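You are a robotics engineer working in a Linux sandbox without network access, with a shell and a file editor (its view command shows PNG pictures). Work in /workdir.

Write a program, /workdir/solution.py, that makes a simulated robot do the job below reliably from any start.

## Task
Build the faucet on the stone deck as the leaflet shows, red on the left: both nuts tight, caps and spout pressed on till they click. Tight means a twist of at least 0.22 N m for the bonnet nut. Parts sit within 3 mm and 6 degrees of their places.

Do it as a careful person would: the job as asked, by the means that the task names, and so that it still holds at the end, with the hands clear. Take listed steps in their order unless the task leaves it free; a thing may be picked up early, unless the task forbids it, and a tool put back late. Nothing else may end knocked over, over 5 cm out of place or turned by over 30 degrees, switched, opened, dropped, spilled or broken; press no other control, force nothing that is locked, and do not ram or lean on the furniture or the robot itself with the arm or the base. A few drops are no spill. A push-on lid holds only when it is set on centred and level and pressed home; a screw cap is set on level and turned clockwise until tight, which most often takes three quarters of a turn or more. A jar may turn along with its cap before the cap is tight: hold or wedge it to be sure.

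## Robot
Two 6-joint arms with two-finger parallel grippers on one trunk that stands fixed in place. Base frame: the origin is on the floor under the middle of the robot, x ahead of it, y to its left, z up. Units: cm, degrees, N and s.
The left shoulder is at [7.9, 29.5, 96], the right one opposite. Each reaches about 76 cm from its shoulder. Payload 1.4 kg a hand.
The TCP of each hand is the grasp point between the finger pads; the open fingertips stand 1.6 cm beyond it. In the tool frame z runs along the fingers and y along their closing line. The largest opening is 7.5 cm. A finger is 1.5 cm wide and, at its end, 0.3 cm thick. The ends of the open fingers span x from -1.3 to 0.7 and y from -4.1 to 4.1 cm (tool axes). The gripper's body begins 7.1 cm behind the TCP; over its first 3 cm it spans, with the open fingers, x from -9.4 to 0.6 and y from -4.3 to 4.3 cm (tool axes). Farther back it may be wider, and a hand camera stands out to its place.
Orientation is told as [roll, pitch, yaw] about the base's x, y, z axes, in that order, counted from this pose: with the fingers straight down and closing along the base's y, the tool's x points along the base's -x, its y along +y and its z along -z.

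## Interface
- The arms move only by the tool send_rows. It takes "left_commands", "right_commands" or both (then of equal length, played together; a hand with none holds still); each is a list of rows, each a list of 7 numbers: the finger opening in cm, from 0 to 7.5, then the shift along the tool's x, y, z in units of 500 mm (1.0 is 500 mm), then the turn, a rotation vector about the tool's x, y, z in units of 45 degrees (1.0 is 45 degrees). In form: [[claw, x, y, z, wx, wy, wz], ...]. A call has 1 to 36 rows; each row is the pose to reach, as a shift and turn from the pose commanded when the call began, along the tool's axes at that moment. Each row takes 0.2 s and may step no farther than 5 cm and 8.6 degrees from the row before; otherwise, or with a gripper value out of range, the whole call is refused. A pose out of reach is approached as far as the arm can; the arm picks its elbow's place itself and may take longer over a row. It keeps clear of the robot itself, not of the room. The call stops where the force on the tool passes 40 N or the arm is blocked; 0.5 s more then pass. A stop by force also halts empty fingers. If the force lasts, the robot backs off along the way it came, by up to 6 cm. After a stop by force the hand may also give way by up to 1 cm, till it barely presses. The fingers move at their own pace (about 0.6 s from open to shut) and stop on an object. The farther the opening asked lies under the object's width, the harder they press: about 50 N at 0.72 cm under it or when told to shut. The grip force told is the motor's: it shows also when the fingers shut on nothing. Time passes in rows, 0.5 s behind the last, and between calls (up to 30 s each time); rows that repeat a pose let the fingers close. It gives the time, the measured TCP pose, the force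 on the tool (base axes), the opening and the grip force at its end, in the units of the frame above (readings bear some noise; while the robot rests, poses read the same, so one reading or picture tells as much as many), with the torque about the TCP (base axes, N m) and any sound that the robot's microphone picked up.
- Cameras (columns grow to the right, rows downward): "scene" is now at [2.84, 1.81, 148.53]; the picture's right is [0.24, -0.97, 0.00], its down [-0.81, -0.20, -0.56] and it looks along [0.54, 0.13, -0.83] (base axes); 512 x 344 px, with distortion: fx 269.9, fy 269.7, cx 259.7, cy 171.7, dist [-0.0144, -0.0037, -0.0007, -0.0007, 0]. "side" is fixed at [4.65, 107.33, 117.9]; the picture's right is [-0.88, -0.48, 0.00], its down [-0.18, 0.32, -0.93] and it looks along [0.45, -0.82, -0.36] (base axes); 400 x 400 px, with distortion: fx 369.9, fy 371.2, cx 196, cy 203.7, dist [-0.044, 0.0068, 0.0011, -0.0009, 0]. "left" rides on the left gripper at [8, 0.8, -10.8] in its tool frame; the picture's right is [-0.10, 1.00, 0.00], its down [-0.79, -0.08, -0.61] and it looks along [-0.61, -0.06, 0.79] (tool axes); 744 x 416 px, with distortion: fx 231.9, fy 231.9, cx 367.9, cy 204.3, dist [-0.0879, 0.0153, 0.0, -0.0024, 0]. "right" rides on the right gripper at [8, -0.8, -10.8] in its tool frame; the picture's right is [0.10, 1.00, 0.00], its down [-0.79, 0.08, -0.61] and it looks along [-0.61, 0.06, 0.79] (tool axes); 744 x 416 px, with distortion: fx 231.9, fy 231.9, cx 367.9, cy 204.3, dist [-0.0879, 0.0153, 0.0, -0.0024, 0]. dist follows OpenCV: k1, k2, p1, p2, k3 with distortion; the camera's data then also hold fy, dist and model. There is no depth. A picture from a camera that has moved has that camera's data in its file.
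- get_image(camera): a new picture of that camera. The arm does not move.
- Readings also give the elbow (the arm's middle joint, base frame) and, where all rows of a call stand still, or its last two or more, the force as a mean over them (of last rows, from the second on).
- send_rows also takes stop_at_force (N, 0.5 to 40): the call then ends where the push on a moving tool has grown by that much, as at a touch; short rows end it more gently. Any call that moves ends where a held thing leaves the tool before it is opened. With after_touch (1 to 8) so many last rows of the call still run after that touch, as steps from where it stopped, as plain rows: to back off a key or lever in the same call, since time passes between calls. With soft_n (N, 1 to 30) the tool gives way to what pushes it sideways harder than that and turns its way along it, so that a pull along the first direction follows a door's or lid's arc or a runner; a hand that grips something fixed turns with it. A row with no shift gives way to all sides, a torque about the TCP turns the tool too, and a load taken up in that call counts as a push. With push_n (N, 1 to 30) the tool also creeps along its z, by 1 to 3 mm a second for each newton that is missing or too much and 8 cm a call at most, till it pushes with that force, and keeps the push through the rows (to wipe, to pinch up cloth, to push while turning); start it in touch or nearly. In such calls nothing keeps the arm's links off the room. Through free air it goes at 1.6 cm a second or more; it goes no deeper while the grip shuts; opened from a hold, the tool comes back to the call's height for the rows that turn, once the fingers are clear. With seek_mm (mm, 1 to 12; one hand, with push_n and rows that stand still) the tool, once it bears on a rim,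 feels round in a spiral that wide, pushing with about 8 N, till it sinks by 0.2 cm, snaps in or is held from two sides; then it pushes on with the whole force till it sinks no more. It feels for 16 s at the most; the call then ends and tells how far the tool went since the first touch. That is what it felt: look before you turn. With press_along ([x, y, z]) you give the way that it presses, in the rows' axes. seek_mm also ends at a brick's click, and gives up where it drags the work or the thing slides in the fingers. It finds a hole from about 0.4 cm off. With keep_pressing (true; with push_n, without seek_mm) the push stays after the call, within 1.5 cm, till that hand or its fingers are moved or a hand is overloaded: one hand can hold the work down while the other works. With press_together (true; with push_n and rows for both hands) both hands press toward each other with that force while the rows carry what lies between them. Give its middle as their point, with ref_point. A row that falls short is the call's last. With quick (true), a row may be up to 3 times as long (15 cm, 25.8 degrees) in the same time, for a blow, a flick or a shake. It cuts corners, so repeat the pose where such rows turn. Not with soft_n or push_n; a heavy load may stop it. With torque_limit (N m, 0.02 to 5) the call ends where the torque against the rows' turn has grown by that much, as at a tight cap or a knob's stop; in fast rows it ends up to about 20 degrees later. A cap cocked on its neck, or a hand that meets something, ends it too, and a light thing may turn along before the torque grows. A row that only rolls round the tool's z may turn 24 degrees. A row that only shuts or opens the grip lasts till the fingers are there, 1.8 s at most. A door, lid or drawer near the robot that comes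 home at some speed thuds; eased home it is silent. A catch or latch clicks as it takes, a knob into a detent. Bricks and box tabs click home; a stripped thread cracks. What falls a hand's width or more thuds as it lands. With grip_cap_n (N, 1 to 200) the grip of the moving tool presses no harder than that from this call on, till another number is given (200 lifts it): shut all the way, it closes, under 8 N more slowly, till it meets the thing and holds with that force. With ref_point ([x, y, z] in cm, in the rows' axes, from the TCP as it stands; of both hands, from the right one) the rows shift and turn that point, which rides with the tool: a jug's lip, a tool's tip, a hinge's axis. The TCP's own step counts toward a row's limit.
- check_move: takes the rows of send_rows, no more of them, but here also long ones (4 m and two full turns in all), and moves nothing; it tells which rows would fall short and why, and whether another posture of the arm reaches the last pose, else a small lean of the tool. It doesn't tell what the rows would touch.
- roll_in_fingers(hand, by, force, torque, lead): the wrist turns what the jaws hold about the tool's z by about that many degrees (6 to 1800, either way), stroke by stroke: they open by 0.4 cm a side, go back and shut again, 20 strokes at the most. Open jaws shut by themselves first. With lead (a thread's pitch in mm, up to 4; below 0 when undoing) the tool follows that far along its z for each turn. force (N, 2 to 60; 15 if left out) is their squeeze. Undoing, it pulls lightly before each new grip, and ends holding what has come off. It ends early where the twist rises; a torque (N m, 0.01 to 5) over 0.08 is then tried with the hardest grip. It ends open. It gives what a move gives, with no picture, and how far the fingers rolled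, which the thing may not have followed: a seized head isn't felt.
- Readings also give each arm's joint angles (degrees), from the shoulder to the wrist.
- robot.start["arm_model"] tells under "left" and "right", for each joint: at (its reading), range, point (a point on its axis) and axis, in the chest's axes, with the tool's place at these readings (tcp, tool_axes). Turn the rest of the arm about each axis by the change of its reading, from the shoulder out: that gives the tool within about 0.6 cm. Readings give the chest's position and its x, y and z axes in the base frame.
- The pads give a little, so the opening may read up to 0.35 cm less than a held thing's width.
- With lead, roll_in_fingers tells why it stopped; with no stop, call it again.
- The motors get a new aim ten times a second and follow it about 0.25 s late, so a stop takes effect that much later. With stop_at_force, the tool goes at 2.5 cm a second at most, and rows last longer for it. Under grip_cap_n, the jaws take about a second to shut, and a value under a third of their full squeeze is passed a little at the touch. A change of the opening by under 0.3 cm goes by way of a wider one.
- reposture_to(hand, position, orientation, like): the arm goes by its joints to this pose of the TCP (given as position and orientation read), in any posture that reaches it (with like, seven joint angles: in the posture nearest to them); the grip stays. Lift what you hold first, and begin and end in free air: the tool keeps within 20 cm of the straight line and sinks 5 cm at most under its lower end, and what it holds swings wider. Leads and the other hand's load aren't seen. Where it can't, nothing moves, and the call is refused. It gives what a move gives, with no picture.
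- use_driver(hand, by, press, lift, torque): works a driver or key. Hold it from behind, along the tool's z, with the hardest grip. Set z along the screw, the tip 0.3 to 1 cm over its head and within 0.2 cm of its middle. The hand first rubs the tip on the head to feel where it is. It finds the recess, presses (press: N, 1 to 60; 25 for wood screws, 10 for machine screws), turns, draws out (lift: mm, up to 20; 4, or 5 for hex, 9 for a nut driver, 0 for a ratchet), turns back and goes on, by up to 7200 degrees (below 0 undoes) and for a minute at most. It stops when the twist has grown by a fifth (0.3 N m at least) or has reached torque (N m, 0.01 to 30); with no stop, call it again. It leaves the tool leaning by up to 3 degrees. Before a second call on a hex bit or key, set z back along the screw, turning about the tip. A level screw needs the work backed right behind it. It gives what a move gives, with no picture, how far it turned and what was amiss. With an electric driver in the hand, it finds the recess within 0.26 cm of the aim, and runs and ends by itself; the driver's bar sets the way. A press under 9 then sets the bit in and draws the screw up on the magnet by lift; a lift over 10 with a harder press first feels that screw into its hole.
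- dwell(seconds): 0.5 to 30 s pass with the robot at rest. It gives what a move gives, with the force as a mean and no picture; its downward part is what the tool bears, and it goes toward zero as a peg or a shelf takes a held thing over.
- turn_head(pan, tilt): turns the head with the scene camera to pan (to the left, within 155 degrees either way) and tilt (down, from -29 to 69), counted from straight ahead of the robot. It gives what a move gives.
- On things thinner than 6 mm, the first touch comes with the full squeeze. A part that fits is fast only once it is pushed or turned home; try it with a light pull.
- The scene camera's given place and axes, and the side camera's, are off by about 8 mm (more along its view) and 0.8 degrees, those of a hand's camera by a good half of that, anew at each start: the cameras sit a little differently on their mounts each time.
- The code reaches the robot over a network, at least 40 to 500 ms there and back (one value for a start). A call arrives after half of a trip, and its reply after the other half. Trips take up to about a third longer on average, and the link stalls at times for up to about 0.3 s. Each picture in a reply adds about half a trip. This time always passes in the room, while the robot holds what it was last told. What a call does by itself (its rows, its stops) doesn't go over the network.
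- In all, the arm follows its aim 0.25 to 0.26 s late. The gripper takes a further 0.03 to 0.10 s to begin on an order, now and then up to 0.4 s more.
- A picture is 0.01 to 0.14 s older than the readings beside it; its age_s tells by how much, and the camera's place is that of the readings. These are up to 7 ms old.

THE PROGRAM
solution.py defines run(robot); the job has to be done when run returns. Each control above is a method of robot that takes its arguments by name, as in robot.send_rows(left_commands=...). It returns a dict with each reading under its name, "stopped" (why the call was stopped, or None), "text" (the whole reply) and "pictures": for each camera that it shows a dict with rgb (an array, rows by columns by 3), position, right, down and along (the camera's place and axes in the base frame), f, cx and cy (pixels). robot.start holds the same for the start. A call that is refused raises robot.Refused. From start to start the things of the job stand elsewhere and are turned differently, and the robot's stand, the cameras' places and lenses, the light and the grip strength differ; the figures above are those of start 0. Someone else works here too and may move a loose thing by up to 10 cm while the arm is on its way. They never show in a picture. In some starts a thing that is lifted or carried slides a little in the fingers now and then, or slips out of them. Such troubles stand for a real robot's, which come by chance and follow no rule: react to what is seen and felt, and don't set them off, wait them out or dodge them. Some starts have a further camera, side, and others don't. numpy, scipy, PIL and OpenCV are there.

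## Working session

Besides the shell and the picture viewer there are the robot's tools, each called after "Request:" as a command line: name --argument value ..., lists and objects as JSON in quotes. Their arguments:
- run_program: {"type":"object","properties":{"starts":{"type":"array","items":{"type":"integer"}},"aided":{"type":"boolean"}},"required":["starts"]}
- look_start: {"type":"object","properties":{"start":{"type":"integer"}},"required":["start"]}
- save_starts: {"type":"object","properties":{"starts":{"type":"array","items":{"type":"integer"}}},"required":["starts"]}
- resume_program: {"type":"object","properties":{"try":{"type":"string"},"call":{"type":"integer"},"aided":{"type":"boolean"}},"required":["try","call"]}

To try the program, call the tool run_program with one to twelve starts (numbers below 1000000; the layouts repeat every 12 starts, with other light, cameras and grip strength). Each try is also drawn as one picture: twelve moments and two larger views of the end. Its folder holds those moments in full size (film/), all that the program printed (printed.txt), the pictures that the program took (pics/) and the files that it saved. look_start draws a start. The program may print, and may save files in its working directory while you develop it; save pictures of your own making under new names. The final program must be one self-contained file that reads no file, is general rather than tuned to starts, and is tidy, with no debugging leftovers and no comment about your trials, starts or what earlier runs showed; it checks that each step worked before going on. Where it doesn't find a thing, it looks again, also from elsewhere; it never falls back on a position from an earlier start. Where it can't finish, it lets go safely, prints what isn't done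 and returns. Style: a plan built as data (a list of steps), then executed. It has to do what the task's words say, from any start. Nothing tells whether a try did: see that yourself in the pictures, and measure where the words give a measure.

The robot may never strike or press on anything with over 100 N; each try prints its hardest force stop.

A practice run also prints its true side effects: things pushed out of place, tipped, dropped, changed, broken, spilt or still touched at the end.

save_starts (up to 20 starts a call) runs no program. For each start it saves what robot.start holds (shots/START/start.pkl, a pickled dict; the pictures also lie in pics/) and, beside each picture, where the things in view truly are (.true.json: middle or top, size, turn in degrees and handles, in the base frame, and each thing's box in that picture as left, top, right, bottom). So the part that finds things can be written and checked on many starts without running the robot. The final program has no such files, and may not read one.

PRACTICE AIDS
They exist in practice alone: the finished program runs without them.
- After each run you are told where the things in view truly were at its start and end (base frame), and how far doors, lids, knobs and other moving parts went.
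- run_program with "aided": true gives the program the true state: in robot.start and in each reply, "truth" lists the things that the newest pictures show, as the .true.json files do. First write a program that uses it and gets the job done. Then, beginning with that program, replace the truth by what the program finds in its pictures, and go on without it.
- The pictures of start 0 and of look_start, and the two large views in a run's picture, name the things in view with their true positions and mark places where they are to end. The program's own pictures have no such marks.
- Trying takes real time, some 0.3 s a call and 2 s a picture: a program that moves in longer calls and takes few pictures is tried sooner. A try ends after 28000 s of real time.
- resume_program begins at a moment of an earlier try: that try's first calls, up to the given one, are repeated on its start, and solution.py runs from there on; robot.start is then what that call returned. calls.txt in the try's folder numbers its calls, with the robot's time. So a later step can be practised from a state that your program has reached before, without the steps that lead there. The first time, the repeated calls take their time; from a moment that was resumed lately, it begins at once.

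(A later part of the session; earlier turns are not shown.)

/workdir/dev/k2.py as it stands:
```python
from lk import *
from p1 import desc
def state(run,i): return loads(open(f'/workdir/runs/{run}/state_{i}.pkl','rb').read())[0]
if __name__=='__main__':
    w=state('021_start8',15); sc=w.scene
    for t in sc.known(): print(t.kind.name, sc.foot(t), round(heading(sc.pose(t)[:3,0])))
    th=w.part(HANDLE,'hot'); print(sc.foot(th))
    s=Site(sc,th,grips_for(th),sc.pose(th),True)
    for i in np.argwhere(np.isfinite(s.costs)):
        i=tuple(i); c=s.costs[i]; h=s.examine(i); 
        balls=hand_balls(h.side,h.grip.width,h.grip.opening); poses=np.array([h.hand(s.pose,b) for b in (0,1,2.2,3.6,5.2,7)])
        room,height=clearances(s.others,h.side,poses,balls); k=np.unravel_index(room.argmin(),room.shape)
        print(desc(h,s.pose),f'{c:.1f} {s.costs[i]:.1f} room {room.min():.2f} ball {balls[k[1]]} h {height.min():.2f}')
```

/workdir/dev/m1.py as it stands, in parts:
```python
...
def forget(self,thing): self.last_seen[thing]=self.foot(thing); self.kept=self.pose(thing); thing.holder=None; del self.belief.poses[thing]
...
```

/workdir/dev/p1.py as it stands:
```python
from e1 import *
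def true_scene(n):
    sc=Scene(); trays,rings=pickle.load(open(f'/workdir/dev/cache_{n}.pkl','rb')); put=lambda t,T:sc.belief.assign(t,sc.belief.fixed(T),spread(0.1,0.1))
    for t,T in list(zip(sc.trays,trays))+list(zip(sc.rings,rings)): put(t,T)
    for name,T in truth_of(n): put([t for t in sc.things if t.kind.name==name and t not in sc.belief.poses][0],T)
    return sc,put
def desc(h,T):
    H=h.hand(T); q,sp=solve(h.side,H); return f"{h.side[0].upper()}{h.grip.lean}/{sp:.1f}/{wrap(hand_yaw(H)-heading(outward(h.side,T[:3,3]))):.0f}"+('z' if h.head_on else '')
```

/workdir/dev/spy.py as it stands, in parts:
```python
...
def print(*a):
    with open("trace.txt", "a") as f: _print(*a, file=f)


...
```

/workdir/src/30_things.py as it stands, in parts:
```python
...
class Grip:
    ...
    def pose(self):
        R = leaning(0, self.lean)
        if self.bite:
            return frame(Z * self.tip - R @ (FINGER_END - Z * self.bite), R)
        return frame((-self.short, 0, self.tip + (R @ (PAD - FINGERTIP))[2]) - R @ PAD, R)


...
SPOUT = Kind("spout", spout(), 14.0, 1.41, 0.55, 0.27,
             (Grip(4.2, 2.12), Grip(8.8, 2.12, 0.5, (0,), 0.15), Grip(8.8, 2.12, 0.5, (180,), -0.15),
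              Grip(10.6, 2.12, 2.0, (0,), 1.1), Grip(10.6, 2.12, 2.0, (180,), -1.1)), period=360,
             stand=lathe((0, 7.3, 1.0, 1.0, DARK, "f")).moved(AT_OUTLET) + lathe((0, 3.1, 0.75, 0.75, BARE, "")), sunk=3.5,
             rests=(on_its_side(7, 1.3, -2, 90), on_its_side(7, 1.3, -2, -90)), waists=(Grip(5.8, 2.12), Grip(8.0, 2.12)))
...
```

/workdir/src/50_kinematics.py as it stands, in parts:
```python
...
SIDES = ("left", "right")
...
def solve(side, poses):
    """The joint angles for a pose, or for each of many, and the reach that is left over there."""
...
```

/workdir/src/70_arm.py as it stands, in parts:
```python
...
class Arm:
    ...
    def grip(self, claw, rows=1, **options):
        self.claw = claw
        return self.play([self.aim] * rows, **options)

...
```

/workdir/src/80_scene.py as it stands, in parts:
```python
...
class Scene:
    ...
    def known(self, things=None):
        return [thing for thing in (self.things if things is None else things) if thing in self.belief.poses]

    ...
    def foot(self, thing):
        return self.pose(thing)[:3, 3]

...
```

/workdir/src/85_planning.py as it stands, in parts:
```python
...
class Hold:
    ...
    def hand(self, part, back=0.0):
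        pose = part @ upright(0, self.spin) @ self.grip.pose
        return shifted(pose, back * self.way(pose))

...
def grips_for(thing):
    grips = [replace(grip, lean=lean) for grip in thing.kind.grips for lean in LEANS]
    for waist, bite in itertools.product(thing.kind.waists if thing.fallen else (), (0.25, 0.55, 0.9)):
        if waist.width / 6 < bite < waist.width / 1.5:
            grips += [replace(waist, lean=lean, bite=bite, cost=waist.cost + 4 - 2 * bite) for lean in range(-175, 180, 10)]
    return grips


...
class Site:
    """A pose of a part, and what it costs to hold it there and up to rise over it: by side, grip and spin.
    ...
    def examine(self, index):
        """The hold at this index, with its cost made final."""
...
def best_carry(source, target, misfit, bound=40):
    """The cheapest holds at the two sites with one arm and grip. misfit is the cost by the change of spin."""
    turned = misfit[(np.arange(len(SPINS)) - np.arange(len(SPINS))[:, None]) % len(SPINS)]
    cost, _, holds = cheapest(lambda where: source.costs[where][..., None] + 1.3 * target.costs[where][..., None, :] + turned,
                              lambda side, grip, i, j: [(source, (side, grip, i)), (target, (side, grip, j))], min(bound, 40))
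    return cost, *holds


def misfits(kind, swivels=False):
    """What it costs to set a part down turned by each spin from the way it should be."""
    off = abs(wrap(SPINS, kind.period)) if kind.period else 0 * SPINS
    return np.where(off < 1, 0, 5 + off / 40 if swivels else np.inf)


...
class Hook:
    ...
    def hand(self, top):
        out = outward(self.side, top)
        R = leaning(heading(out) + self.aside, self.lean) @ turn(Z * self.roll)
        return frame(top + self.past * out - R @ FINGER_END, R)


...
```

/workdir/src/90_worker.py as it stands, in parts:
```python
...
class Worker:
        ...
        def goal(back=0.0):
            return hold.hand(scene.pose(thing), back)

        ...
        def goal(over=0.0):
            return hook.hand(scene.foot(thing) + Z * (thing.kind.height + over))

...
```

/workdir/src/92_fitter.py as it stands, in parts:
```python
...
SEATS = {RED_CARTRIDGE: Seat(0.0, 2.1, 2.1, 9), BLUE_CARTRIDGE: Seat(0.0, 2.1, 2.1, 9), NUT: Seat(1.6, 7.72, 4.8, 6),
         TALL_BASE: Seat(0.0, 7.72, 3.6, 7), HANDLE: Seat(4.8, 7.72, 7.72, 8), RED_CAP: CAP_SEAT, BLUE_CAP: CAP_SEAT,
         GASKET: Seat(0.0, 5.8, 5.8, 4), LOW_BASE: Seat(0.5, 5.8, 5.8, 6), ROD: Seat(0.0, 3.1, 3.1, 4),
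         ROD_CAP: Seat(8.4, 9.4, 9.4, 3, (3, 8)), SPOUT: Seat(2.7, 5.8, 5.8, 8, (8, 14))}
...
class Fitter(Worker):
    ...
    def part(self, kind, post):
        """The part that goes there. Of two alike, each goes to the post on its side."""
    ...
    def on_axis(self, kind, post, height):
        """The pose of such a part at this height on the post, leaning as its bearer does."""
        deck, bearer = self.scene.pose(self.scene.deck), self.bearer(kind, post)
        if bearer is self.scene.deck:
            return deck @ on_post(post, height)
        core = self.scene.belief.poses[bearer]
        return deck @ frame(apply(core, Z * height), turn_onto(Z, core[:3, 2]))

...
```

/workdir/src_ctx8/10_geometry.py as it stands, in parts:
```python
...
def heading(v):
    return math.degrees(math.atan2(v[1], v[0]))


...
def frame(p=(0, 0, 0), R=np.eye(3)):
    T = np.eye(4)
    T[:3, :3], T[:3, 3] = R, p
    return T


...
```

```bash
cd /workdir; awk '/STEP 33/,0' runs/023_start4/trace.txt | cut -c1-190 | tail -n +150 | grep -v "^    look\[2[6-9]" | tail -62; echo; awk '/STEP 33/,0' runs/023_start6/trace.txt | cut -c1-190 | head -48
```

```text
    align[259]  rise -0.31 [0.81 0.94][ 2. -3.  0.] -> [ 0.   0.1  0.4  0.4 -0.   0.1] F [-1.8 -2.6 -0.7]
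    align[260]  rise -0.51 [0.04 0.09][ 0. -0.  0.] -> [-0.1  0.1  0.6  0.2  0.   0. ] F [-5.7 -4.4 -0.4]
    align[265]  rise -0.40 [-0.08  0.07][ 0. -0.  0.] -> [-0.   0.   0.4  0.1  0.1 -0.1] F [ 2.2  2.2 -0.3]
    align[267]  rise -0.40 [-0.02  0.01][ 0.  0. -0.] -> [-0.1 -0.   0.2 -0.1  0.3 -0.1] F [-0.7 -0.8 -0.5]
    align[269]  rise -0.40 [-0.08 -0.04][-0.  0. -0.] -> [ 0.  -0.   0.4 -0.   0.2 -0.1] F [1.2 1.5 0.5]
    align[271]  rise -0.40 [ 0.01 -0.01][-0.  0. -0.] -> [ 0.  -0.   0.5  0.   0.2 -0.1] F [-3.7 -3.9 -0.6]
    align[273]  rise -0.40 [ 0.02 -0.02][ 0.  0. -0.] -> [-0.   0.   0.3 -0.   0.2  0. ] F [-0.2 -1.2  0.8]
    align[275]  rise -0.40 [-0.    0.03][-0.  0.  0.] -> [-0.1 -0.   0.4 -0.1 -0.2 -0. ] F [-7.5 -5.9 -0.2]
    align[277]  rise -0.40 [-0.07 -0.02][-0. -0. -0.] -> [ 0.1 -0.1  0.2 -0.3 -0.2 -0.1] F [-1.  -0.8 -0.6]
    align[279]  rise -0.40 [ 0.09 -0.14][-0. -0. -0.] -> [ 0.1 -0.2  0.5 -0.2 -0.3 -0.1] F [0.7 1.  0. ]
    align[281]  rise -0.40 [ 0.11 -0.16][-0. -0. -0.] -> [ 0.  -0.1  0.2 -0.3 -0.1 -0.1] F [0.2 0.2 0.9]
    align[283]  rise -0.40 [ 0.03 -0.09][-0. -0. -0.] -> [-0.  -0.1  0.5 -0.3 -0.  -0.1] F [-0.3  1.1  1.7]
STEP 34 square spout shank call 288 t 482.6 cpu 135
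  approach spout at [54.9  18.84 83.08] left lean 41 tip 8.8 off -13 spare 11.2
    crept in 5, miss [0.09 0.01 0.19]
    shut gap 2.16 force 55.1
    swung to 30 of 31 F [ 1.1  0.3 -1.4] T [-0.05 -0.09 -0.12] gap 2.16
    look[306] d:T.68/.68 s:T.53 err [-0.    0.01 -0.1 ] tilt 3/2 yawerr -0 deckpos [-5.27  0.78] foot 2.2 yaw -9
  approach spout at [54.88 18.85 83.05] left lean 36 tip 8.8 off 9 spare 10.7
    look[308] d:T.66/.69 t:T.88 s:T.57 err [-0.02  0.04 -0.11] tilt 3/2 yawerr -0 deckpos [-5.27  0.78] foot 2.2 yaw -9
    look[310] s:T.50 err [-0.05  0.04 -0.12] tilt 3/2 yawerr -0 deckpos [-5.27  0.78] foot 2.2 yaw -9
    crept in 4, miss [0.01 0.04 0.03]
    [315] heard: snap
    shut gap 2.15 force 55.3
    [316] heard: pop
    swung to 9 of 9 F [-6.9  3.1 -5.3] T [-0.06 -0.18 -0.09] gap 2.15
    look[321] d:T.70/.70 s:T.55 err [ 0.06  0.07 -0.1 ] tilt 2/1 yawerr 0 deckpos [-5.3   0.18] foot 2.4 yaw -2
STEP 35 press_home spout shank call 321 t 536.3 cpu 138
  approach spout at [54.89 18.87 83.09] left lean 36 tip 8.8 off 16 spare 10.0
    look[323] d:T.74/.75 t:T.95 s:T.59 err [ 0.03  0.07 -0.12] tilt 2/1 yawerr 0 deckpos [-5.3   0.18] foot 2.4 yaw -2
    look[325] s:T.51 err [ 0.11  0.07 -0.19] tilt 2/1 yawerr -0 deckpos [-5.3   0.18] foot 2.4 yaw -2
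    crept in 4, miss [0.05 0.04 0.03]
    shut gap 2.16 force 55.0
    [331] heard: snap
    press[331] 8  F [-2.9  0.9 10.2] gap 2.16 foot 
    look[336] d:T.67/.69 s:T.60 err [-0.04  0.04 -0.09] tilt 0/0 yawerr -0 deckpos [-5.1   0.17] foot 2.7 yaw -2
STEP 36 inspect call 336 t 557.3 cpu 140
STEP 39 square spout shank call 341 t 566.2 cpu 141
STEP 43 press_home spout shank call 341 t 566.2 cpu 141
CLICKED ['shank']
END [] calls 342 t 571.4 cpu 141

STEP 33 fit spout shank call 108 t 247.7 cpu 103
  approach spout at [ 56.67 -31.58  74.34] right lean 56 tip 10.6 off 1 spare 21.4
    look[112] bc:T.81 s:T.63 err [-0.14  0.08 -0.07] tilt 0/1 yawerr -0
    look[114] s:T.50 err [-0.14  0.08 -0.08] tilt 0/1 yawerr -0
    crept in 5, miss [ 0.05 -0.06  0.05]
    shut gap 2.16 force 59.0
    look[122] s:T.36/.45 err [-0.8  -0.1   0.06] tilt 2/10 yawerr 1 deckpos [ -0.19 -40.33] foot -0.2 yaw 0
  slip_on right lean 56 tip 10.6 off -41 spare 4.0
    look[125] s:T.38/.38 err [-0.79 -0.09 -0.11] tilt 7/2 yawerr 0 deckpos [-4.29 -0.25] foot 8.7 yaw 1
    align[126]  rise -0.67 [0.24 0.37][ 1. -2. -1.] -> [ 0.3  0.4  1.   1.1 -0.8 -0.1] F [1.8 2.5 0.1]
    align[127]  rise -0.31 [0.31 0.39][ 1. -1. -0.] -> [ 0.   0.1  0.6  0.3 -0.   0.3] F [ 2.6  4.6 -0.7]
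    look[129] d:T.66/.67 g:T.79 lb:T.40 s:T.29/.35 err [-0.43  0.24  0.15] tilt 8/1 yawerr 1 deckpos [-4.3  -0.05] foot 6.9 yaw -1
    look[131] d:T.71/.74 g:T.94 lb:T.51 s:T.27/.41 err [ 0.19  0.19 -0.29] tilt 9/7 yawerr 1 deckpos [-4.3  -0.05] foot 6.9 yaw -1
    align[132]  rise -0.40 [-1.86 -0.11][0. 8. 0.] -> [-1.  -0.2 -0.3 -0.6  2.1  0.6] F [ -8.4 -10.1  -7.5]
    look[133] d:T.72/.72 g:T.95 lb:T.51 s:T.35/.43 err [ 0.28 -0.14  0.06] tilt 3/2 yawerr 0 deckpos [-4.71  0.34] foot 8.4 yaw -1
    align[134]  rise -0.40 [-0.94 -0.19][-1.  3.  1.] -> [ 0.1  0.   0.4 -0.2 -0.2  0.3] F [ -7.7 -11.5  -6.8]
    look[135] d:T.72/.72 g:T.95 lb:T.51 s:T.43/.43 err [ 0.16 -0.15  0.08] tilt 0/1 yawerr -0 deckpos [-5.31  0.11] foot 8.4 yaw 0
    align[136]  rise -0.40 [0.12 0.03][-0. -0.  0.] -> [ 0.5  0.5  1.4  0.9 -1.3  0.4] F [ 8.3 11.2  1.3]
    look[137] d:T.73/.72 g:T.94 lb:T.50 s:T.40/.41 err [ 0.12 -0.18  0.04] tilt 2/2 yawerr -1 deckpos [-5.5  -0.19] foot 6.9 yaw 0
    align[138]  rise -0.40 [0.49 0.51][ 1. -1.  1.] -> [ 0.1  0.1  0.6  0.  -0.3  0. ] F [ 9.1 11.3  0.1]
    look[139] d:T.73/.72 g:T.96 lb:T.52 s:T.40/.40 err [ 0.09 -0.2   0.02] tilt 0/1 yawerr -0 deckpos [-5.21  0.12] foot 6.4 yaw 0
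    align[140]  rise -0.40 [0.08 0.1 ][ 0. -0.  0.] -> [-0.  -0.2  0.1 -0.4 -0.  -0. ] F [ 6.1  8.2 -0.4]
    look[141] d:T.72/.72 g:T.96 lb:T.52 s:T.41/.39 err [ 0.18 -0.08 -0.08] tilt 0/0 yawerr -0 deckpos [-5.21  0.22] foot 6.4 yaw 0
    align[142]  rise -0.05 [-0.05 -0.17][-0.  0.  0.] -> [ 0.  -0.1  0.3  0.2  0.1 -0.2] F [ 5.4  8.3 -1.6]
    look[143] d:T.72/.72 g:T.96 lb:T.52 s:T.40/.40 err [ 0.12 -0.07 -0.01] tilt 1/0 yawerr -1 deckpos [-5.21  0.12] foot 6.0 yaw 1
    align[144]  rise -0.40 [ 0.   -0.04][ 0.  0. -0.] -> [-0.2  0.1  0.2  0.2  0.3 -0.1] F [ 6.9 11.8  0.3]
    look[145] d:T.72/.72 g:T.95 lb:T.51 s:T.37/.39 err [ 0.22 -0.06  0.01] tilt 1/0 yawerr -1 deckpos [-5.2   0.02] foot 5.6 yaw 1
    align[146]  rise -0.40 [-0.12  0.03][ 0.  0. -0.] -> [-0.1  0.   0.1 -0.   0.4 -0.2] F [ 3.4  5.5 -0.3]
    look[147] d:T.73/.71 g:T.95 lb:T.52 s:T.39/.40 err [ 0.13 -0.16 -0.04] tilt 1/0 yawerr -1 deckpos [-5.11  0.12] foot 5.7 yaw 1
    align[148]  rise -0.40 [-0.13  0.03][-0.  0. -0.] -> [-0.2 -0.1  0.  -0.2  0.5 -0.1] F [1.8 2.4 0.7]
    look[149] d:T.70/.70 g:T.95 lb:T.52 s:T.40/.39 err [ 0.15 -0.09 -0.03] tilt 1/0 yawerr -1 deckpos [-5.11  0.12] foot 5.7 yaw 1
    align[150]  rise -0.40 [-0.15 -0.06][-0.  0. -0.] -> [-0.2 -0.3  0.1 -0.5  0.5  0.1] F [2.4 3.7 3.8]
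    look[151] d:T.70/.70 g:T.95 lb:T.52 s:T.40/.40 err [ 0.12 -0.05 -0.15] tilt 0/0 yawerr -1 deckpos [-5.01  0.33] foot 5.8 yaw 1
    align[152]  rise -0.40 [-0.24 -0.31][-0.  1.  0.] -> [-0.3 -0.2  0.  -0.5  0.6  0.3] F [-1.1  1.9  2.4]
    look[153] d:T.71/.72 g:T.96 lb:T.52 s:T.40/.40 err [ 0.17 -0.13 -0.16] tilt 0/0 yawerr -1 deckpos [-5.01  0.33] foot 5.8 yaw 1
    align[154]  rise -0.40 [-0.3  -0.23][-0.  1.  0.] -> [-0.3 -0.2  0.1 -0.7  0.7  0.2] F [-8.  -8.4 -0.8]
    look[155] d:T.76 g:T.96 lb:T.52 s:T.39/.39 err [ 0.17 -0.15 -0.18] tilt 0/1 yawerr -1 deckpos [-5.01  0.33] foot 5.8 yaw 1
    align[156]  rise -0.40 [-0.32 -0.24][-1.  1.  0.] -> [-0.3 -0.2  0.1 -0.6  0.7  0.2] F [-7.8 -7.6  1. ]
    look[157] d:T.76 g:T.95 lb:T.52 s:T.39/.40 err [ 0.07 -0.14 -0.18] tilt 0/1 yawerr -1 deckpos [-4.91  0.33] foot 5.8 yaw 1
fit spout shank: the spout does not go on
  slip_on right lean 56 tip 10.6 off -41 spare 4.0
    look[160] s:T.35/.31 err [-0.01 -0.14 -0.06] tilt 3/2 yawerr -1 deckpos [-6.06 -1.21] foot 8.9 yaw 1
    align[161]  rise -0.66 [1.2  1.51][ 1. -1.  0.] -> [ 0.   0.1  0.7  0.2 -0.2 -0.1] F [-6.9 -7.7 -5.3]
    align[162]  rise -0.54 [0.02 0.11][ 0. -0. -0.] -> [ 0.   0.   0.8  0.4 -0.3 -0. ] F [6.  8.5 0.6]
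    look[164] d:T.68/.70 g:T.87 lb:T.41 s:T.34/.36 err [-0.03  0.03 -0.06] tilt 2/1 yawerr -1 deckpos [-5.01  0.13] foot 7.3 yaw 1
    look[166] d:T.77 g:T.95 lb:T.51 s:T.42/.43 err [ 0.05 -0.01 -0.07] tilt 2/1 yawerr -1 deckpos [-5.01  0.13] foot 7.3 yaw 1
    align[167]  rise -0.40 [-0.04 -0.08][ 0. -0.  0.] -> [ 0.1  0.   0.8  0.3 -0.5 -0. ] F [ 9.  11.1  0.2]
    look[168] d:T.78 g:T.93 lb:T.52 s:T.40/.40 err [ 0.04 -0.02  0.03] tilt 2/1 yawerr -1 deckpos [-5.1   0.02] foot 6.5 yaw 1
```

```bash
cd /workdir; cat src/80_scene.py
```

```text
# ----------------------------------------------------------------------------------------------
# The scene: where the things are, and how pictures tell it.
# ----------------------------------------------------------------------------------------------

class Thing:
    """Its pose in the belief is given from its holder: an arm, another thing, or (None) the floor.
    rest is its pose over the floor that it last rested on. Without one, it is as it was laid out."""

    def __init__(self, kind, rest=None):
        self.kind, self.holder = kind, None
        self.rest, self.on_stand = (frame(Z * kind.raised), True) if rest is None else (rest, False)

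    @property
    def shape(self):
        return self.kind.shape + self.kind.stand if self.on_stand else self.kind.shape

    @property
    def plain(self):
        """How well it matches a clear picture of it. A dark stand shows better than any part."""
        return 0.8 if self.on_stand and self.kind.has_stand else self.kind.plain

    @property
    def fallen(self):
        return self.rest[2, 2] < 0.9

    @property
    def lying(self):
        return abs(self.rest[2, 2]) < 0.9

    @property
    def fitted(self):
        return isinstance(self.holder, Thing)


@dataclass(eq=False)
class Shot:
    """A view with the arm that took it (None for the head), as that arm then stood."""
    view: View
    arm: Arm = None
    q: np.ndarray = None
    gap: float = 0.0


def grid(lo, hi, gap):
    """Points all over a rectangle of the bench."""
    return np.stack(np.meshgrid(*(np.arange(a, b, gap) for a, b in zip(lo, hi)), [BENCH_Z]), axis=-1)[:, :, 0]


WORK_AREA = (20, -60), (86, 84)


class Scene:
    def __init__(self):
        self.deck, self.trays, self.rings = Thing(DECK), [Thing(TRAY), Thing(TRAY)], [Thing(RING), Thing(RING)]
        self.parts = [Thing(kind) for kind in PARTS]
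        self.things = [self.deck, *self.trays, *self.rings, *self.parts]
        self.belief = Belief([(side, name) for side in SIDES for name in Arm.UNKNOWNS] + ["head", *self.things])
        self.empty_stands, self.last_seen, self.letdowns = {}, {}, []

    def known(self, things=None):
        return [thing for thing in (self.things if things is None else things) if thing in self.belief.poses]

    def base(self, holder):
        if holder is None:
            return self.belief.fixed(np.eye(4))
        return holder.hand() if isinstance(holder, Arm) else self.estimate(holder)

    def estimate(self, thing):
        return self.base(thing.holder) @ self.belief.frame(thing)

    def pose(self, thing):
        pose = self.belief.poses[thing]
        return pose if thing.holder is None else self.base(thing.holder).pose @ pose

    def foot(self, thing):
        return self.pose(thing)[:3, 3]

    def hand_over(self, thing, holder, noise):
        """From now on the thing moves with this holder."""
        self.belief.assign(thing, self.base(holder).inverse() @ self.estimate(thing), noise)
        thing.holder = holder

    def forget(self, thing):
        self.last_seen[thing] = self.foot(thing)
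        thing.holder = None
        del self.belief.poses[thing]

    def give_up(self, thing):
        """The thing is not where it was believed to be."""
        self.letdowns.append((thing.kind, self.pose(thing)))
        self.forget(thing)

    def distrust(self, kind, pose):
        """How often such a thing was sought in vain in this pose."""
        return sum(other is kind and norm((pose - tried)[:3, 3]) < 1 and pose[:3, 2] @ tried[:3, 2] > 0.8
                   for other, tried in self.letdowns)

    def floor(self, points, slab=True):
        """The height of the bench, tray or slab under each point."""
        heights = np.full(np.shape(points)[:-1], BENCH_Z)
        for thing in self.known(self.trays + [self.deck] * slab):
            half, top = (SLAB_HALF, SLAB_TOP) if thing is self.deck else (TRAY_HALF, TRAY_FLOOR)
            within = (abs(apply(inverse(self.pose(thing)), points)[..., :2]) < half).all(-1)
            heights = np.where(within, BENCH_Z + top, heights)
        return heights

    def room(self, feet, others):
        """How much free space there is round things that stand at these feet."""
        rooms = [np.min([shape.distance(feet + Z * height) for height in (0.3, 2.0, 5.0)], axis=0)
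                 for shape in (Shape(others.cones), others)]
        return np.where(feet[..., 2] > BENCH_Z + SLAB_TOP / 2, *rooms)

    def solids(self, without=(), keep=lambda thing, foot: True):
        poses = {thing: self.pose(thing) for thing in self.known() if thing not in without}
        return joined([Shape()] + [thing.kind.stand.moved(pose) for thing, pose in self.empty_stands.items()]
                      + [thing.shape.moved(pose) for thing, pose in poses.items() if keep(thing, pose[:3, 3])])

    def camera(self, shot):
        """The shot's camera as now believed. The view is put there."""
        mount = self.belief.frame((shot.arm.side, "mount") if shot.arm else "head")
        camera = shot.arm.hand(shot.q) @ mount if shot.arm else mount
        shot.view.pose = camera.pose
        return camera

    def blind(self, shot):
        return (fingers(shot.gap) + PALM).moved(shot.arm.hand(shot.q).pose) if shot.arm else Shape()

    def screens(self, shot, point, without):
        """What may hide a thing at this point from the shot."""
        ray = point - shot.view.eye

        def in_the_way(thing, foot):
            along = np.clip((foot - shot.view.eye) @ ray / (ray @ ray), 0, 1)
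            return thing is self.deck or thing.kind is not TRAY and (
                without is self.deck or norm(foot - shot.view.eye - along * ray) < 6 + thing.kind.height)

        other_arm = isinstance(without.holder, Arm) and without.holder is not shot.arm
        return self.blind(shot) + self.solids([without], in_the_way) + (without.holder.shape() if other_arm else Shape())

    def calibrate(self, shot):
        """The fingers' outline tells how the camera sits on the hand."""
        mount, view = self.belief.frame((shot.arm.side, "mount")), shot.view
        view.pose = mount.pose
        H = -mount.about(view.eye)
        before = H @ self.belief.cov @ H.T + spread(0.02, 0.05)
        match = locate(view, fingers(shot.gap), np.eye(4), before, view.eye)
        if match.score > 0.5:
            self.belief.learn(H, before, step_between(np.eye(4), match.pose, view.eye), match.spread)

    def match(self, shot, thing, estimate, extra=0.0, heeded=FAST_PAINTS):
        """Look for the thing near this estimate. Gives the match and what it would teach the belief."""
        camera, kind = self.camera(shot), thing.kind
        pivot = apply(estimate.pose, Z * kind.height / 2)
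        H = estimate.about(pivot) - camera.about(pivot)
        ray = pivot - shot.view.eye
        shift, tilt = ((0.001, 0.001, 0.002), 0.1) if kind is DECK else ((0.002, 0.002, 0.05 if kind is SPOUT else 0.012), 1.0)
        before = H @ self.belief.cov @ H.T + spread(np.array(shift) * norm(ray), tilt, turn_onto(Z, ray)) + extra
        match = locate(shot.view, thing.shape, estimate.pose, before, pivot, self.screens(shot, pivot, thing), heeded)
        return match, (H, before, step_between(estimate.pose, match.pose, pivot), match.spread)

    def observe(self, shot, thing, upset=None, heeded=FAST_PAINTS):
        """Mend the belief from a shot. Tells whether the thing was there, or None if it is out of sight.
        upset is the covariance of a shift that the thing may or may not have made since it was last seen."""
        match, lesson = self.match(shot, thing, self.estimate(thing), heeded=heeded)
        if match.share < (0.12 if thing is self.deck else 0.25):
            return None
        least = thing.kind.faint * (0.8 if thing.holder else 1.0)
        if upset is not None and match.score < 1.8 * thing.kind.faint:
            self.belief.blur(thing, upset)
            other, other_lesson = self.match(shot, thing, self.estimate(thing))
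            if other.score > max(match.score + 0.06, least, 0.8 * thing.kind.plain * thing.kind.large):
                match, lesson = other, other_lesson
            else:
                self.belief.blur(thing, -upset)
        if match.score > least:
            self.belief.learn(*lesson)
        return match.score > least

    def pinch(self, thing, arm, pad):
        """The arm's fingers have shut on the thing at its point pad: that lies midway between them, and its axis along them."""
        self.hand_over(thing, arm, spread((0.07, 0.3, 0.07), 1.5) + spread(0, (0, 0, 3), inverse(arm.hand().pose)[:3, :3]))
        held = self.belief.frame(thing)
        point, axis = apply(held.pose, pad), held.pose[:3, 2]
        H = np.array([held.about(point)[1], cross(axis, Y) @ held.about(point)[3:]])
        before = H @ self.belief.cov @ H.T + np.diag([0.02, 0.5]) ** 2
        self.belief.learn(H, before, -np.array([point[1], math.degrees(axis[1])]), np.zeros((2, 2)))

    def likeness(self, shot, thing, spots):
        """How much the shot looks like the thing resting at each spot, and at what yaw."""
        self.camera(shot)
        kind, long = thing.kind, thing.kind.large or thing.lying and thing.kind.height > 7
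        view, middle = shot.view.halved() if long else shot.view, apply(thing.rest, Z * kind.height / 2)
        near = np.flatnonzero(view.shows(spots + middle) & (norm(spots - view.eye) < (62 if shot.arm else 150)))
        uv = view.project(spots[near] + middle)
        _, tiles = np.unique(uv // (20 if long else 40) @ (1, 1000), return_inverse=True)
        period = 360 if thing.lying else kind.period or 1
        yaws = np.arange(0, period, 5 if kind.large else 10 if long or kind is HANDLE else 30)
        scores = np.zeros((len(spots), len(yaws)), np.float32)
        for inside in (tiles == tile for tile in range(tiles.max(initial=-1) + 1)):
            anchor = spots[near[inside]].mean(0)
            slides = uv[inside] - view.project(anchor + middle)
            reach = np.ceil(abs(slides).max(0)).astype(int) + 1
            for i, yaw in enumerate(yaws):
                sketch = Sketch(view, thing.shape.moved(upright(anchor, yaw) @ thing.rest))
                if len(sketch.points) < 8 or sketch.share < 0.5:
                    break
                table = cv2.GaussianBlur(sketch.scores(view, np.eye(4), reach), (0, 0), 0.6)
                scores[near[inside], i] = sample(table, (slides + reach)[None])[0]
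                if scores[near[inside]].max() < 0.08:
                    break
        return scores.max(1), yaws[scores.argmax(1)]

    def suggestions(self, shots, thing, area, count):
        """The poses on the bench where the shots agree best that the thing rests."""
        kind = thing.kind
        spots = grid(*area, 0.7 if kind.large else 0.3)
        size, spots = spots.shape[:2], spots.reshape(-1, 3)
        spots[:, 2] = self.floor_for(thing, spots)
        scores, yaws = map(np.array, zip(*(self.likeness(shot, thing, spots) for shot in shots)))
        nearby = np.array([cv2.dilate(score.reshape(size), np.ones((5, 5))).ravel() for score in scores])
        agreed, poses = nearby.max(0) * 0.3 + np.sort(nearby, axis=0)[-2:].mean(0) * 0.7, []
        while len(poses) < count and agreed.max() > 0.15:
            gaps = norm(spots - spots[agreed.argmax()])
            agreed[gaps < kind.radius + 1] = 0
            shot, i = np.unravel_index((scores * (gaps < 1.5)).argmax(), scores.shape)
            flips = [upright(spots[i], yaws[shot, i] + flip) @ thing.rest for flip in (0, 180)]
            if self.is_free(thing, flips[0]):
                poses += flips[:1 + (kind is DECK or thing.lying)]
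        return poses

    def floor_for(self, thing, points):
        return BENCH_Z if thing.kind.large else self.floor(points)

    def is_free(self, thing, pose):
        """Whether nothing else is known to be there."""
        if thing.kind is TRAY:
            return all(norm(self.foot(tray) - pose[:3, 3]) > 20 for tray in self.known(self.trays))
        if thing.lying:
            return np.mean(self.solids().distance(apply(pose, thing.shape.skin)) < 0.02) < 0.25
        others = self.solids(keep=lambda other, _: other.kind is not TRAY)
        return self.room((pose @ inverse(thing.rest))[:3, 3], others) > 0.6 * thing.kind.radius

    def resting(self, thing, shift):
        """How unsure the pose of a thing is that was found on the bench."""
        if thing.kind.large:
            return spread((shift, shift, 0.05), (0.15, 0.15, 5))
        if thing.lying:
            return spread((shift, shift, 0.2), (3, 3, 10))
        return spread((shift, shift, 0.12), (3, 3, 10) if thing.kind is HANDLE else (1, 1, 12))

    def ranges(self, shots, point):
        """The shots that show the point, the nearest first, each with its distance."""
        ranges = {shot: norm(self.camera(shot).pose[:3, 3] - point) for shot in shots}
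        return {shot: ranges[shot] for shot in sorted(shots, key=ranges.get) if shot.view.shows(point, 10)}

    def weigh(self, thing, pose, shots):
        """How well the nearest shots bear out that the thing rests about there, and where just."""
        doubt, merits, weights = self.resting(thing, 0.8), [], []
        for shot, distance in self.ranges(shots, apply(pose, Z * thing.kind.height / 2)).items():
            if len(merits) < 3:
                match, _ = self.match(shot, thing, self.belief.fixed(pose), doubt, PAINTS)
                if match.share > 0.4:
                    merits.append(match.score / thing.plain)
                    weights.append(match.share ** 2 / distance ** 3)
                    if merits[-1] > 0.45:
                        pose, doubt = match.pose, match.spread + self.resting(thing, 0.2) * 0.3
        return np.average(merits, weights=weights) if merits else 0.0, pose

    def guises(self, thing):
        """The thing in each way that it may be resting now."""
        if thing not in self.last_seen:
            return [Thing(thing.kind)]
        return [Thing(thing.kind)] * (thing.on_stand and thing.kind.has_stand) + [Thing(thing.kind, rest) for rest in thing.kind.rests]

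    def find(self, things, shots, area=WORK_AREA):
        """Look for things whose places are unknown. Tells whether all were found."""
        missing = {kind: [thing for thing in things if thing.kind is kind and thing not in self.belief.poses]
                   for kind in (thing.kind for thing in things)}
        offers = []
        for kind, alike in missing.items():
            for guise in max(map(self.guises, alike), key=len, default=()):
                count = len(alike) + (10 if guise.lying or kind is HANDLE else 3)
                for pose in self.suggestions(shots[:1] if kind.large else shots, guise, area, count):
                    merit, pose = self.weigh(guise, pose, shots)
                    if merit > (0.45 if guise.fallen else 0.6):
                        offers.append((merit - 0.05 * guise.fallen - 0.2 * self.distrust(kind, pose), guise, pose))
        for _, guise, pose in sorted(offers, key=lambda offer: -offer[0]):
            if missing[guise.kind] and self.is_free(guise, pose):
                thing = missing[guise.kind].pop(0)
                thing.rest, thing.on_stand = guise.rest, guise.on_stand
                self.settle(thing, pose)
                for shot in shots if guise.kind.large else list(self.ranges(shots, pose[:3, 3]))[:3]:
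                    self.observe(shot, thing, heeded=PAINTS)
        return not any(missing.values())

    def settle(self, thing, pose):
        """The thing rests on the floor, in about this pose."""
        under = pose @ inverse(thing.rest)
        spot = under[:3, 3] * (1, 1, 0)
        thing.holder, pose = None, upright(spot + Z * self.floor_for(thing, spot), heading(under[:3, 0])) @ thing.rest
        self.belief.assign(thing, self.belief.fixed(pose), self.resting(thing, 2.0 if thing is self.deck else 0.6))
```

```bash
cd /workdir/dev; cat lk.py | head -20; cat > q1.py <<'EOF'
from k2 import *
for run in ('023_start3','023_start5'):
    w=state(run,33); sc=w.scene; th=w.part(SPOUT,'shank'); seat=SEATS[SPOUT]; goal=w.on_axis(SPOUT,'shank',seat.height)
    print(run, sc.foot(th), heading(sc.pose(th)[:3,0]), 'deck', goal[:3,3], heading(goal[:3,0]))
    grips=grips_for(th); tgt=Site(sc,th,grips,goal,False,seat.entry+1-seat.height)
    for rise in (1.5,3.0,4.0,5.0):
        s=Site(sc,th,grips,sc.pose(th),True,rise)
        c,take,put=best_carry(s,tgt,misfits(SPOUT,True))
        if take:
            H=take.hand(s.pose)
            print(rise,round(c,1),take.grip.tip,desc(take,s.pose),'|',desc(put,goal),[ (solve(take.side,frame(Z*r)@H)[0].round(),solve(take.side,frame(Z*r)@H)[1].round(1)) for r in (0,3.5,5,7.5)])
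        else: print(rise,c)
EOF
python3 q1.py
```

```text
from lib import *
import io
def loads(data):
    class U(pickle.Unpickler):
        def persistent_load(s,k): return None if k=='robot' else globals_[k]
        def find_class(s,m,n):
            return globals_[n] if n in globals_ and m.split('.')[0] not in('numpy','builtins','scipy','functools') else super().find_class(m,n)
    return U(io.BytesIO(data)).load()
import lib; globals_=vars(lib)
def look(run,call):
    d=loads(open(f'/workdir/runs/{run}/looks/{call:04d}.pkl','rb').read())
    d['pic']['rgb']=cv2.imdecode(d['pic']['rgb'],1)[...,::-1]
    w=d['worker']; arm=w.arms[d['side']]; d['shot']=Shot(View(d['pic']),arm,arm.q,arm.gap); d['arm']=arm
    return d
023_start3 [ 60.08 -12.37  74.28] -0.6131738031600756 deck [52.87 25.83 83.28] -0.5347271600062197
1.5 inf
3.0 inf
4.0 inf
5.0 inf
023_start5 [ 62.65 -16.09  74.32] -1.8754545158522633 deck [52.39 25.17 83.28] -120.15609610520139
1.5 inf
3.0 inf
4.0 inf
5.0 inf
```

```bash
cd /workdir/dev; cat n11.py; cat > q2.py <<'EOF'
from k2 import *
for run in ('023_start3','023_start5'):
    w=state(run,33); sc=w.scene; th=w.part(SPOUT,'shank'); seat=SEATS[SPOUT]; goal=w.on_axis(SPOUT,'shank',seat.height)
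    grips=grips_for(th); tgt=Site(sc,th,grips,goal,False,seat.entry+1-seat.height)
    s=Site(sc,th,grips,sc.pose(th),True,1.5)
    print(run,[np.isfinite(s.costs[k]).sum() for k in (0,1)],[np.isfinite(tgt.costs[k]).sum() for k in (0,1)])
    for k in (0,1):
      for g in range(len(grips)):
        if np.isfinite(s.costs[k,g]).any() and np.isfinite(tgt.costs[k,g]).any():
            a=s.costs[k,g].min(); b=tgt.costs[k,g].min()
            for j in np.flatnonzero(np.isfinite(s.costs[k,g])): s.examine((k,g,j))
            for j in np.flatnonzero(np.isfinite(tgt.costs[k,g])): tgt.examine((k,g,j))
            print(SIDES[k],grips[g].tip,grips[g].spins,grips[g].lean,f'{a:.1f} {b:.1f} -> {s.costs[k,g].min():.1f} {tgt.costs[k,g].min():.1f}')
EOF
python3 q2.py
```

```text
import m1
from m1 import *
import lib
old=lib.plan_leg
def pl(scene,thing,pose,seat,rise):
    r=old(scene,thing,pose,seat,rise)
    if thing.kind is ROD:
        print('leg',r and r.cost,pose[:3,3],seat[:3,3],rise)
        g=grips_for(thing)
        for nm,s in (('start',Site(scene,thing,g,pose,True,4)),('target',Site(scene,thing,g,seat,False,rise))):
            before=s.costs.copy(); out={}
            for i in np.argwhere(np.isfinite(s.costs)):
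                i=tuple(i); h=s.examine(i); k=(h.side[0],h.grip.tip,h.grip.lean); o=out.get(k,(99,99)); out[k]=(min(o[0],round(before[i],1)),min(o[1],round(s.costs[i],1)))
            print(nm,' '.join(f'{k[0]}{k[1]}/{k[2]}:{v[0]}>{v[1]}' for k,v in out.items()))
        sys.exit()
    return r
lib.plan_leg=pl
mock(int(sys.argv[1]))
023_start3 [np.int64(38), np.int64(186)] [np.int64(1110), np.int64(45)]
left 4.2 () 52 4.3 1.0 -> inf 1.0
left 4.2 () 56 2.8 1.1 -> inf 1.1
left 4.2 () 60 2.3 1.1 -> inf 1.1
left 4.2 () 65 2.2 1.3 -> inf 1.3
left 8.8 (0,) 65 6.5 1.3 -> inf 1.3
left 8.8 (0,) 71 4.7 1.5 -> inf 1.5
left 8.8 (0,) 78 4.4 1.7 -> inf 1.7
left 10.6 (0,) 65 7.1 1.3 -> inf 1.3
left 10.6 (0,) 71 5.9 1.5 -> inf 1.5
left 10.6 (0,) 78 5.7 1.7 -> inf 1.7
right 8.8 (0,) 71 2.3 7.1 -> inf 7.1
right 8.8 (0,) 78 2.6 3.5 -> inf 3.5
right 10.6 (0,) 71 3.8 5.5 -> inf 5.5
right 10.6 (0,) 78 4.1 3.2 -> inf 3.2
023_start5 [np.int64(3), np.int64(170)] [np.int64(1113), np.int64(64)]
left 4.2 () 65 6.1 1.3 -> inf 1.3
right 4.2 () 65 1.4 7.7 -> 7.3 inf
right 8.8 (0,) 71 2.3 4.5 -> inf 4.5
right 8.8 (0,) 78 2.5 3.1 -> inf 3.1
right 10.6 (0,) 71 3.8 3.9 -> inf 3.9
right 10.6 (0,) 78 4.0 2.9 -> inf 2.9
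```

```bash
cd /workdir/dev; cat > q1.py <<'EOF'
from k2 import *
for run in ('023_start3','023_start5','023_start4','023_start6'):
    w=state(run,33); sc=w.scene; th=w.part(SPOUT,'shank'); seat=SEATS[SPOUT]; goal=w.on_axis(SPOUT,'shank',seat.height)
    for t in sc.known(sc.parts):
        if t is not th and not t.fitted:
            if t.kind.has_stand: sc.empty_stands[t]=sc.pose(t)
            sc.forget(t)
    print(run, sc.foot(th), heading(sc.pose(th)[:3,0]), 'deck', goal[:3,3], heading(goal[:3,0]))
    grips=grips_for(th); tgt=Site(sc,th,grips,goal,False,seat.entry+1-seat.height)
    for rise in (1.5,5.0):
        s=Site(sc,th,grips,sc.pose(th),True,rise)
        c,take,put=best_carry(s,tgt,misfits(SPOUT,True))
        if take:
            H=take.hand(s.pose)
            print(rise,round(c,1),desc(take,s.pose),'|',desc(put,goal),[ float(solve(take.side,frame(Z*r)@H)[1].round(1)) for r in (0,3.5,5,7.5)])
        else: print(rise,c)
EOF
python3 q1.py
```

```text
023_start3 [ 60.08 -12.37  74.28] -0.6131738031600756 deck [52.87 25.83 83.28] -0.5347271600062197
1.5 8.1 L71/3.4/37 | L71/26.9/5 [3.4, 3.1, 2.9, 2.4]
5.0 8.4 L71/3.4/37 | L71/26.9/5 [3.4, 3.1, 2.9, 2.4]
023_start5 [ 62.65 -16.09  74.32] -1.8754545158522633 deck [52.39 25.17 83.28] -120.15609610520139
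1.5 17.7 R78/18.9/-16 | R78/5.1/-5 [18.9, 18.8, 18.6, 18.2]
5.0 17.7 R78/18.9/-16 | R78/5.1/-5 [18.9, 18.8, 18.6, 18.2]
023_start4 [ 62.58 -19.89  74.22] 2.185153022258138 deck [54.92 18.73 83.19] 5.190022399946078
1.5 12.1 R78/20.3/-8 | R78/2.8/-40 [20.3, 20.2, 20.0, 19.6]
5.0 12.1 R78/20.3/-8 | R78/2.8/-40 [20.3, 20.2, 20.0, 19.6]
023_start6 [ 56.67 -31.58  74.34] -0.4543333727067459 deck [52.09  8.62 83.17] -1.07986305478573
1.5 7.0 R56/20.8/1 | R56/4.2/-41 [20.8, 20.0, 19.5, 18.6]
5.0 7.0 R56/20.8/1 | R56/4.2/-41 [20.8, 20.0, 19.5, 18.6]
```

```bash
cd /workdir/dev; cat g1.py; python3 g1.py 023_start4 179 189; python3 g1.py 023_start4 252 259
```

```text
from lib import *
run,a,b=sys.argv[1],int(sys.argv[2]),int(sys.argv[3])
for m in pickle.load(open(f'../runs/{run}/moves.pkl','rb')):
    if a<=m['call']<=b:
        s=m['side']; qa,sa=solve(s,m['aim']); qr,sr=solve(s,m['read'])
        print(m['call'],s[0],m['n'],'aim',m['aim'][:3,3].round(1),'d',(m['read']-m['aim'])[:3,3].round(1),'q',qa.round(0),'dq',(qr-qa).round(1),f'sp {sa:.1f}/{sr:.1f}','F',m['F'],m['gap'],m['o'] or '', (m['stopped'] or '')[:50])
180 r 12 aim [55.5 15.8 95.7] d [-0.5 -0.3 -1.6] q [42. 53. 53. 12. 86.  1.] dq [ 0.1  0.7  0.3  1.9 -0.  -0.1] sp 2.9/3.0 F [-0.9 -1.2 -7.5] 2.09  
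181 r 3 aim [55.5 15.8 94.9] d [-0.6 -0.6 -1.5] q [42. 53. 54. 10. 86.  1.] dq [-0.1  0.6 -0.5  3.8  0.   0.1] sp 3.2/3.1 F [ 7.4  6.2 -1.9] 2.09  
183 r 3 aim [56.1 16.4 94.9] d [-0.7 -0.7 -1.8] q [42. 53. 58.  3. 86.  1.] dq [-0.   0.4  0.1  3.8  0.1  0.2] sp 3.8/3.8 F [ 9.   7.5 -1.6] 2.09  the right hand fell short
185 r 14 aim [55.1 15.5 98.4] d [-0.3 -0.4 -1.6] q [42. 53. 45. 21. 86.  1.] dq [-0.   0.8  0.3  1.7 -0.  -0.1] sp 1.9/2.0 F [-0.3 -0.8 -7. ] 2.09  
186 r 9 aim [55.5 15.8 95. ] d [-0.7 -0.7 -1.4] q [42. 53. 54. 10. 85.  1.] dq [-0.   0.1  0.1  3.6  0.1  0. ] sp 3.2/3.2 F [ 4.5  3.4 -1.7] 2.09  
188 r 3 aim [56.1 16.5 94.9] d [-0.7 -0.6 -1.1] q [42. 53. 57.  3. 85.  1.] dq [ 0.1 -0.  -0.3  4.   0.3  0.1] sp 3.7/3.6 F [0.3 1.1 1. ] 2.09  
189 r 3 aim [56.2 16.4 94.2] d [-0.6 -0.6 -1.1] q [42. 54. 58.  2. 85.  1.] dq [ 0.1 -0.1  0.   3.5  0.4  0. ] sp 3.8/3.8 F [-0.1  0.6  0.8] 2.09  
253 r 12 aim [55.7 15.8 95.6] d [-0.5 -0.4 -1.5] q [42. 54. 52. 12. 86.  1.] dq [ 0.   0.6  0.3  2.  -0.1 -0.1] sp 2.9/2.9 F [ 0.3  1.4 -5.7] 2.1  
254 r 4 aim [55.6 15.8 94.9] d [-0.8 -0.7 -1.9] q [42. 53. 55. 10. 85.  1.] dq [0.1 0.5 0.3 3.4 0.3 0.2] sp 3.2/3.3 F [10.5 10.4 -2.7] 2.1  the right hand fell short
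256 r 13 aim [54.1 14.5 98.4] d [-0.4 -0.5 -1.5] q [42. 52. 44. 27. 86.  1.] dq [-0.1  0.5  0.8  1.3 -0.1 -0.1] sp 1.8/1.9 F [-0.6  0.1 -7. ] 2.1  
257 r 9 aim [55.5 15.8 94.9] d [-0.7 -0.7 -1. ] q [42. 53. 55. 10. 85.  1.] dq [-0.  -0.2 -0.   3.6  0.3  0.2] sp 3.2/3.2 F [-1.3  0.1  0.4] 2.1  
259 r 3 aim [56.1 16.5 94.6] d [-0.6 -0.7 -1.1] q [42. 54. 57.  3. 85.  1.] dq [ 0.  -0.1 -0.2  4.   0.4  0. ] sp 3.7/3.6 F [-1.8 -2.6 -0.7] 2.1  
```

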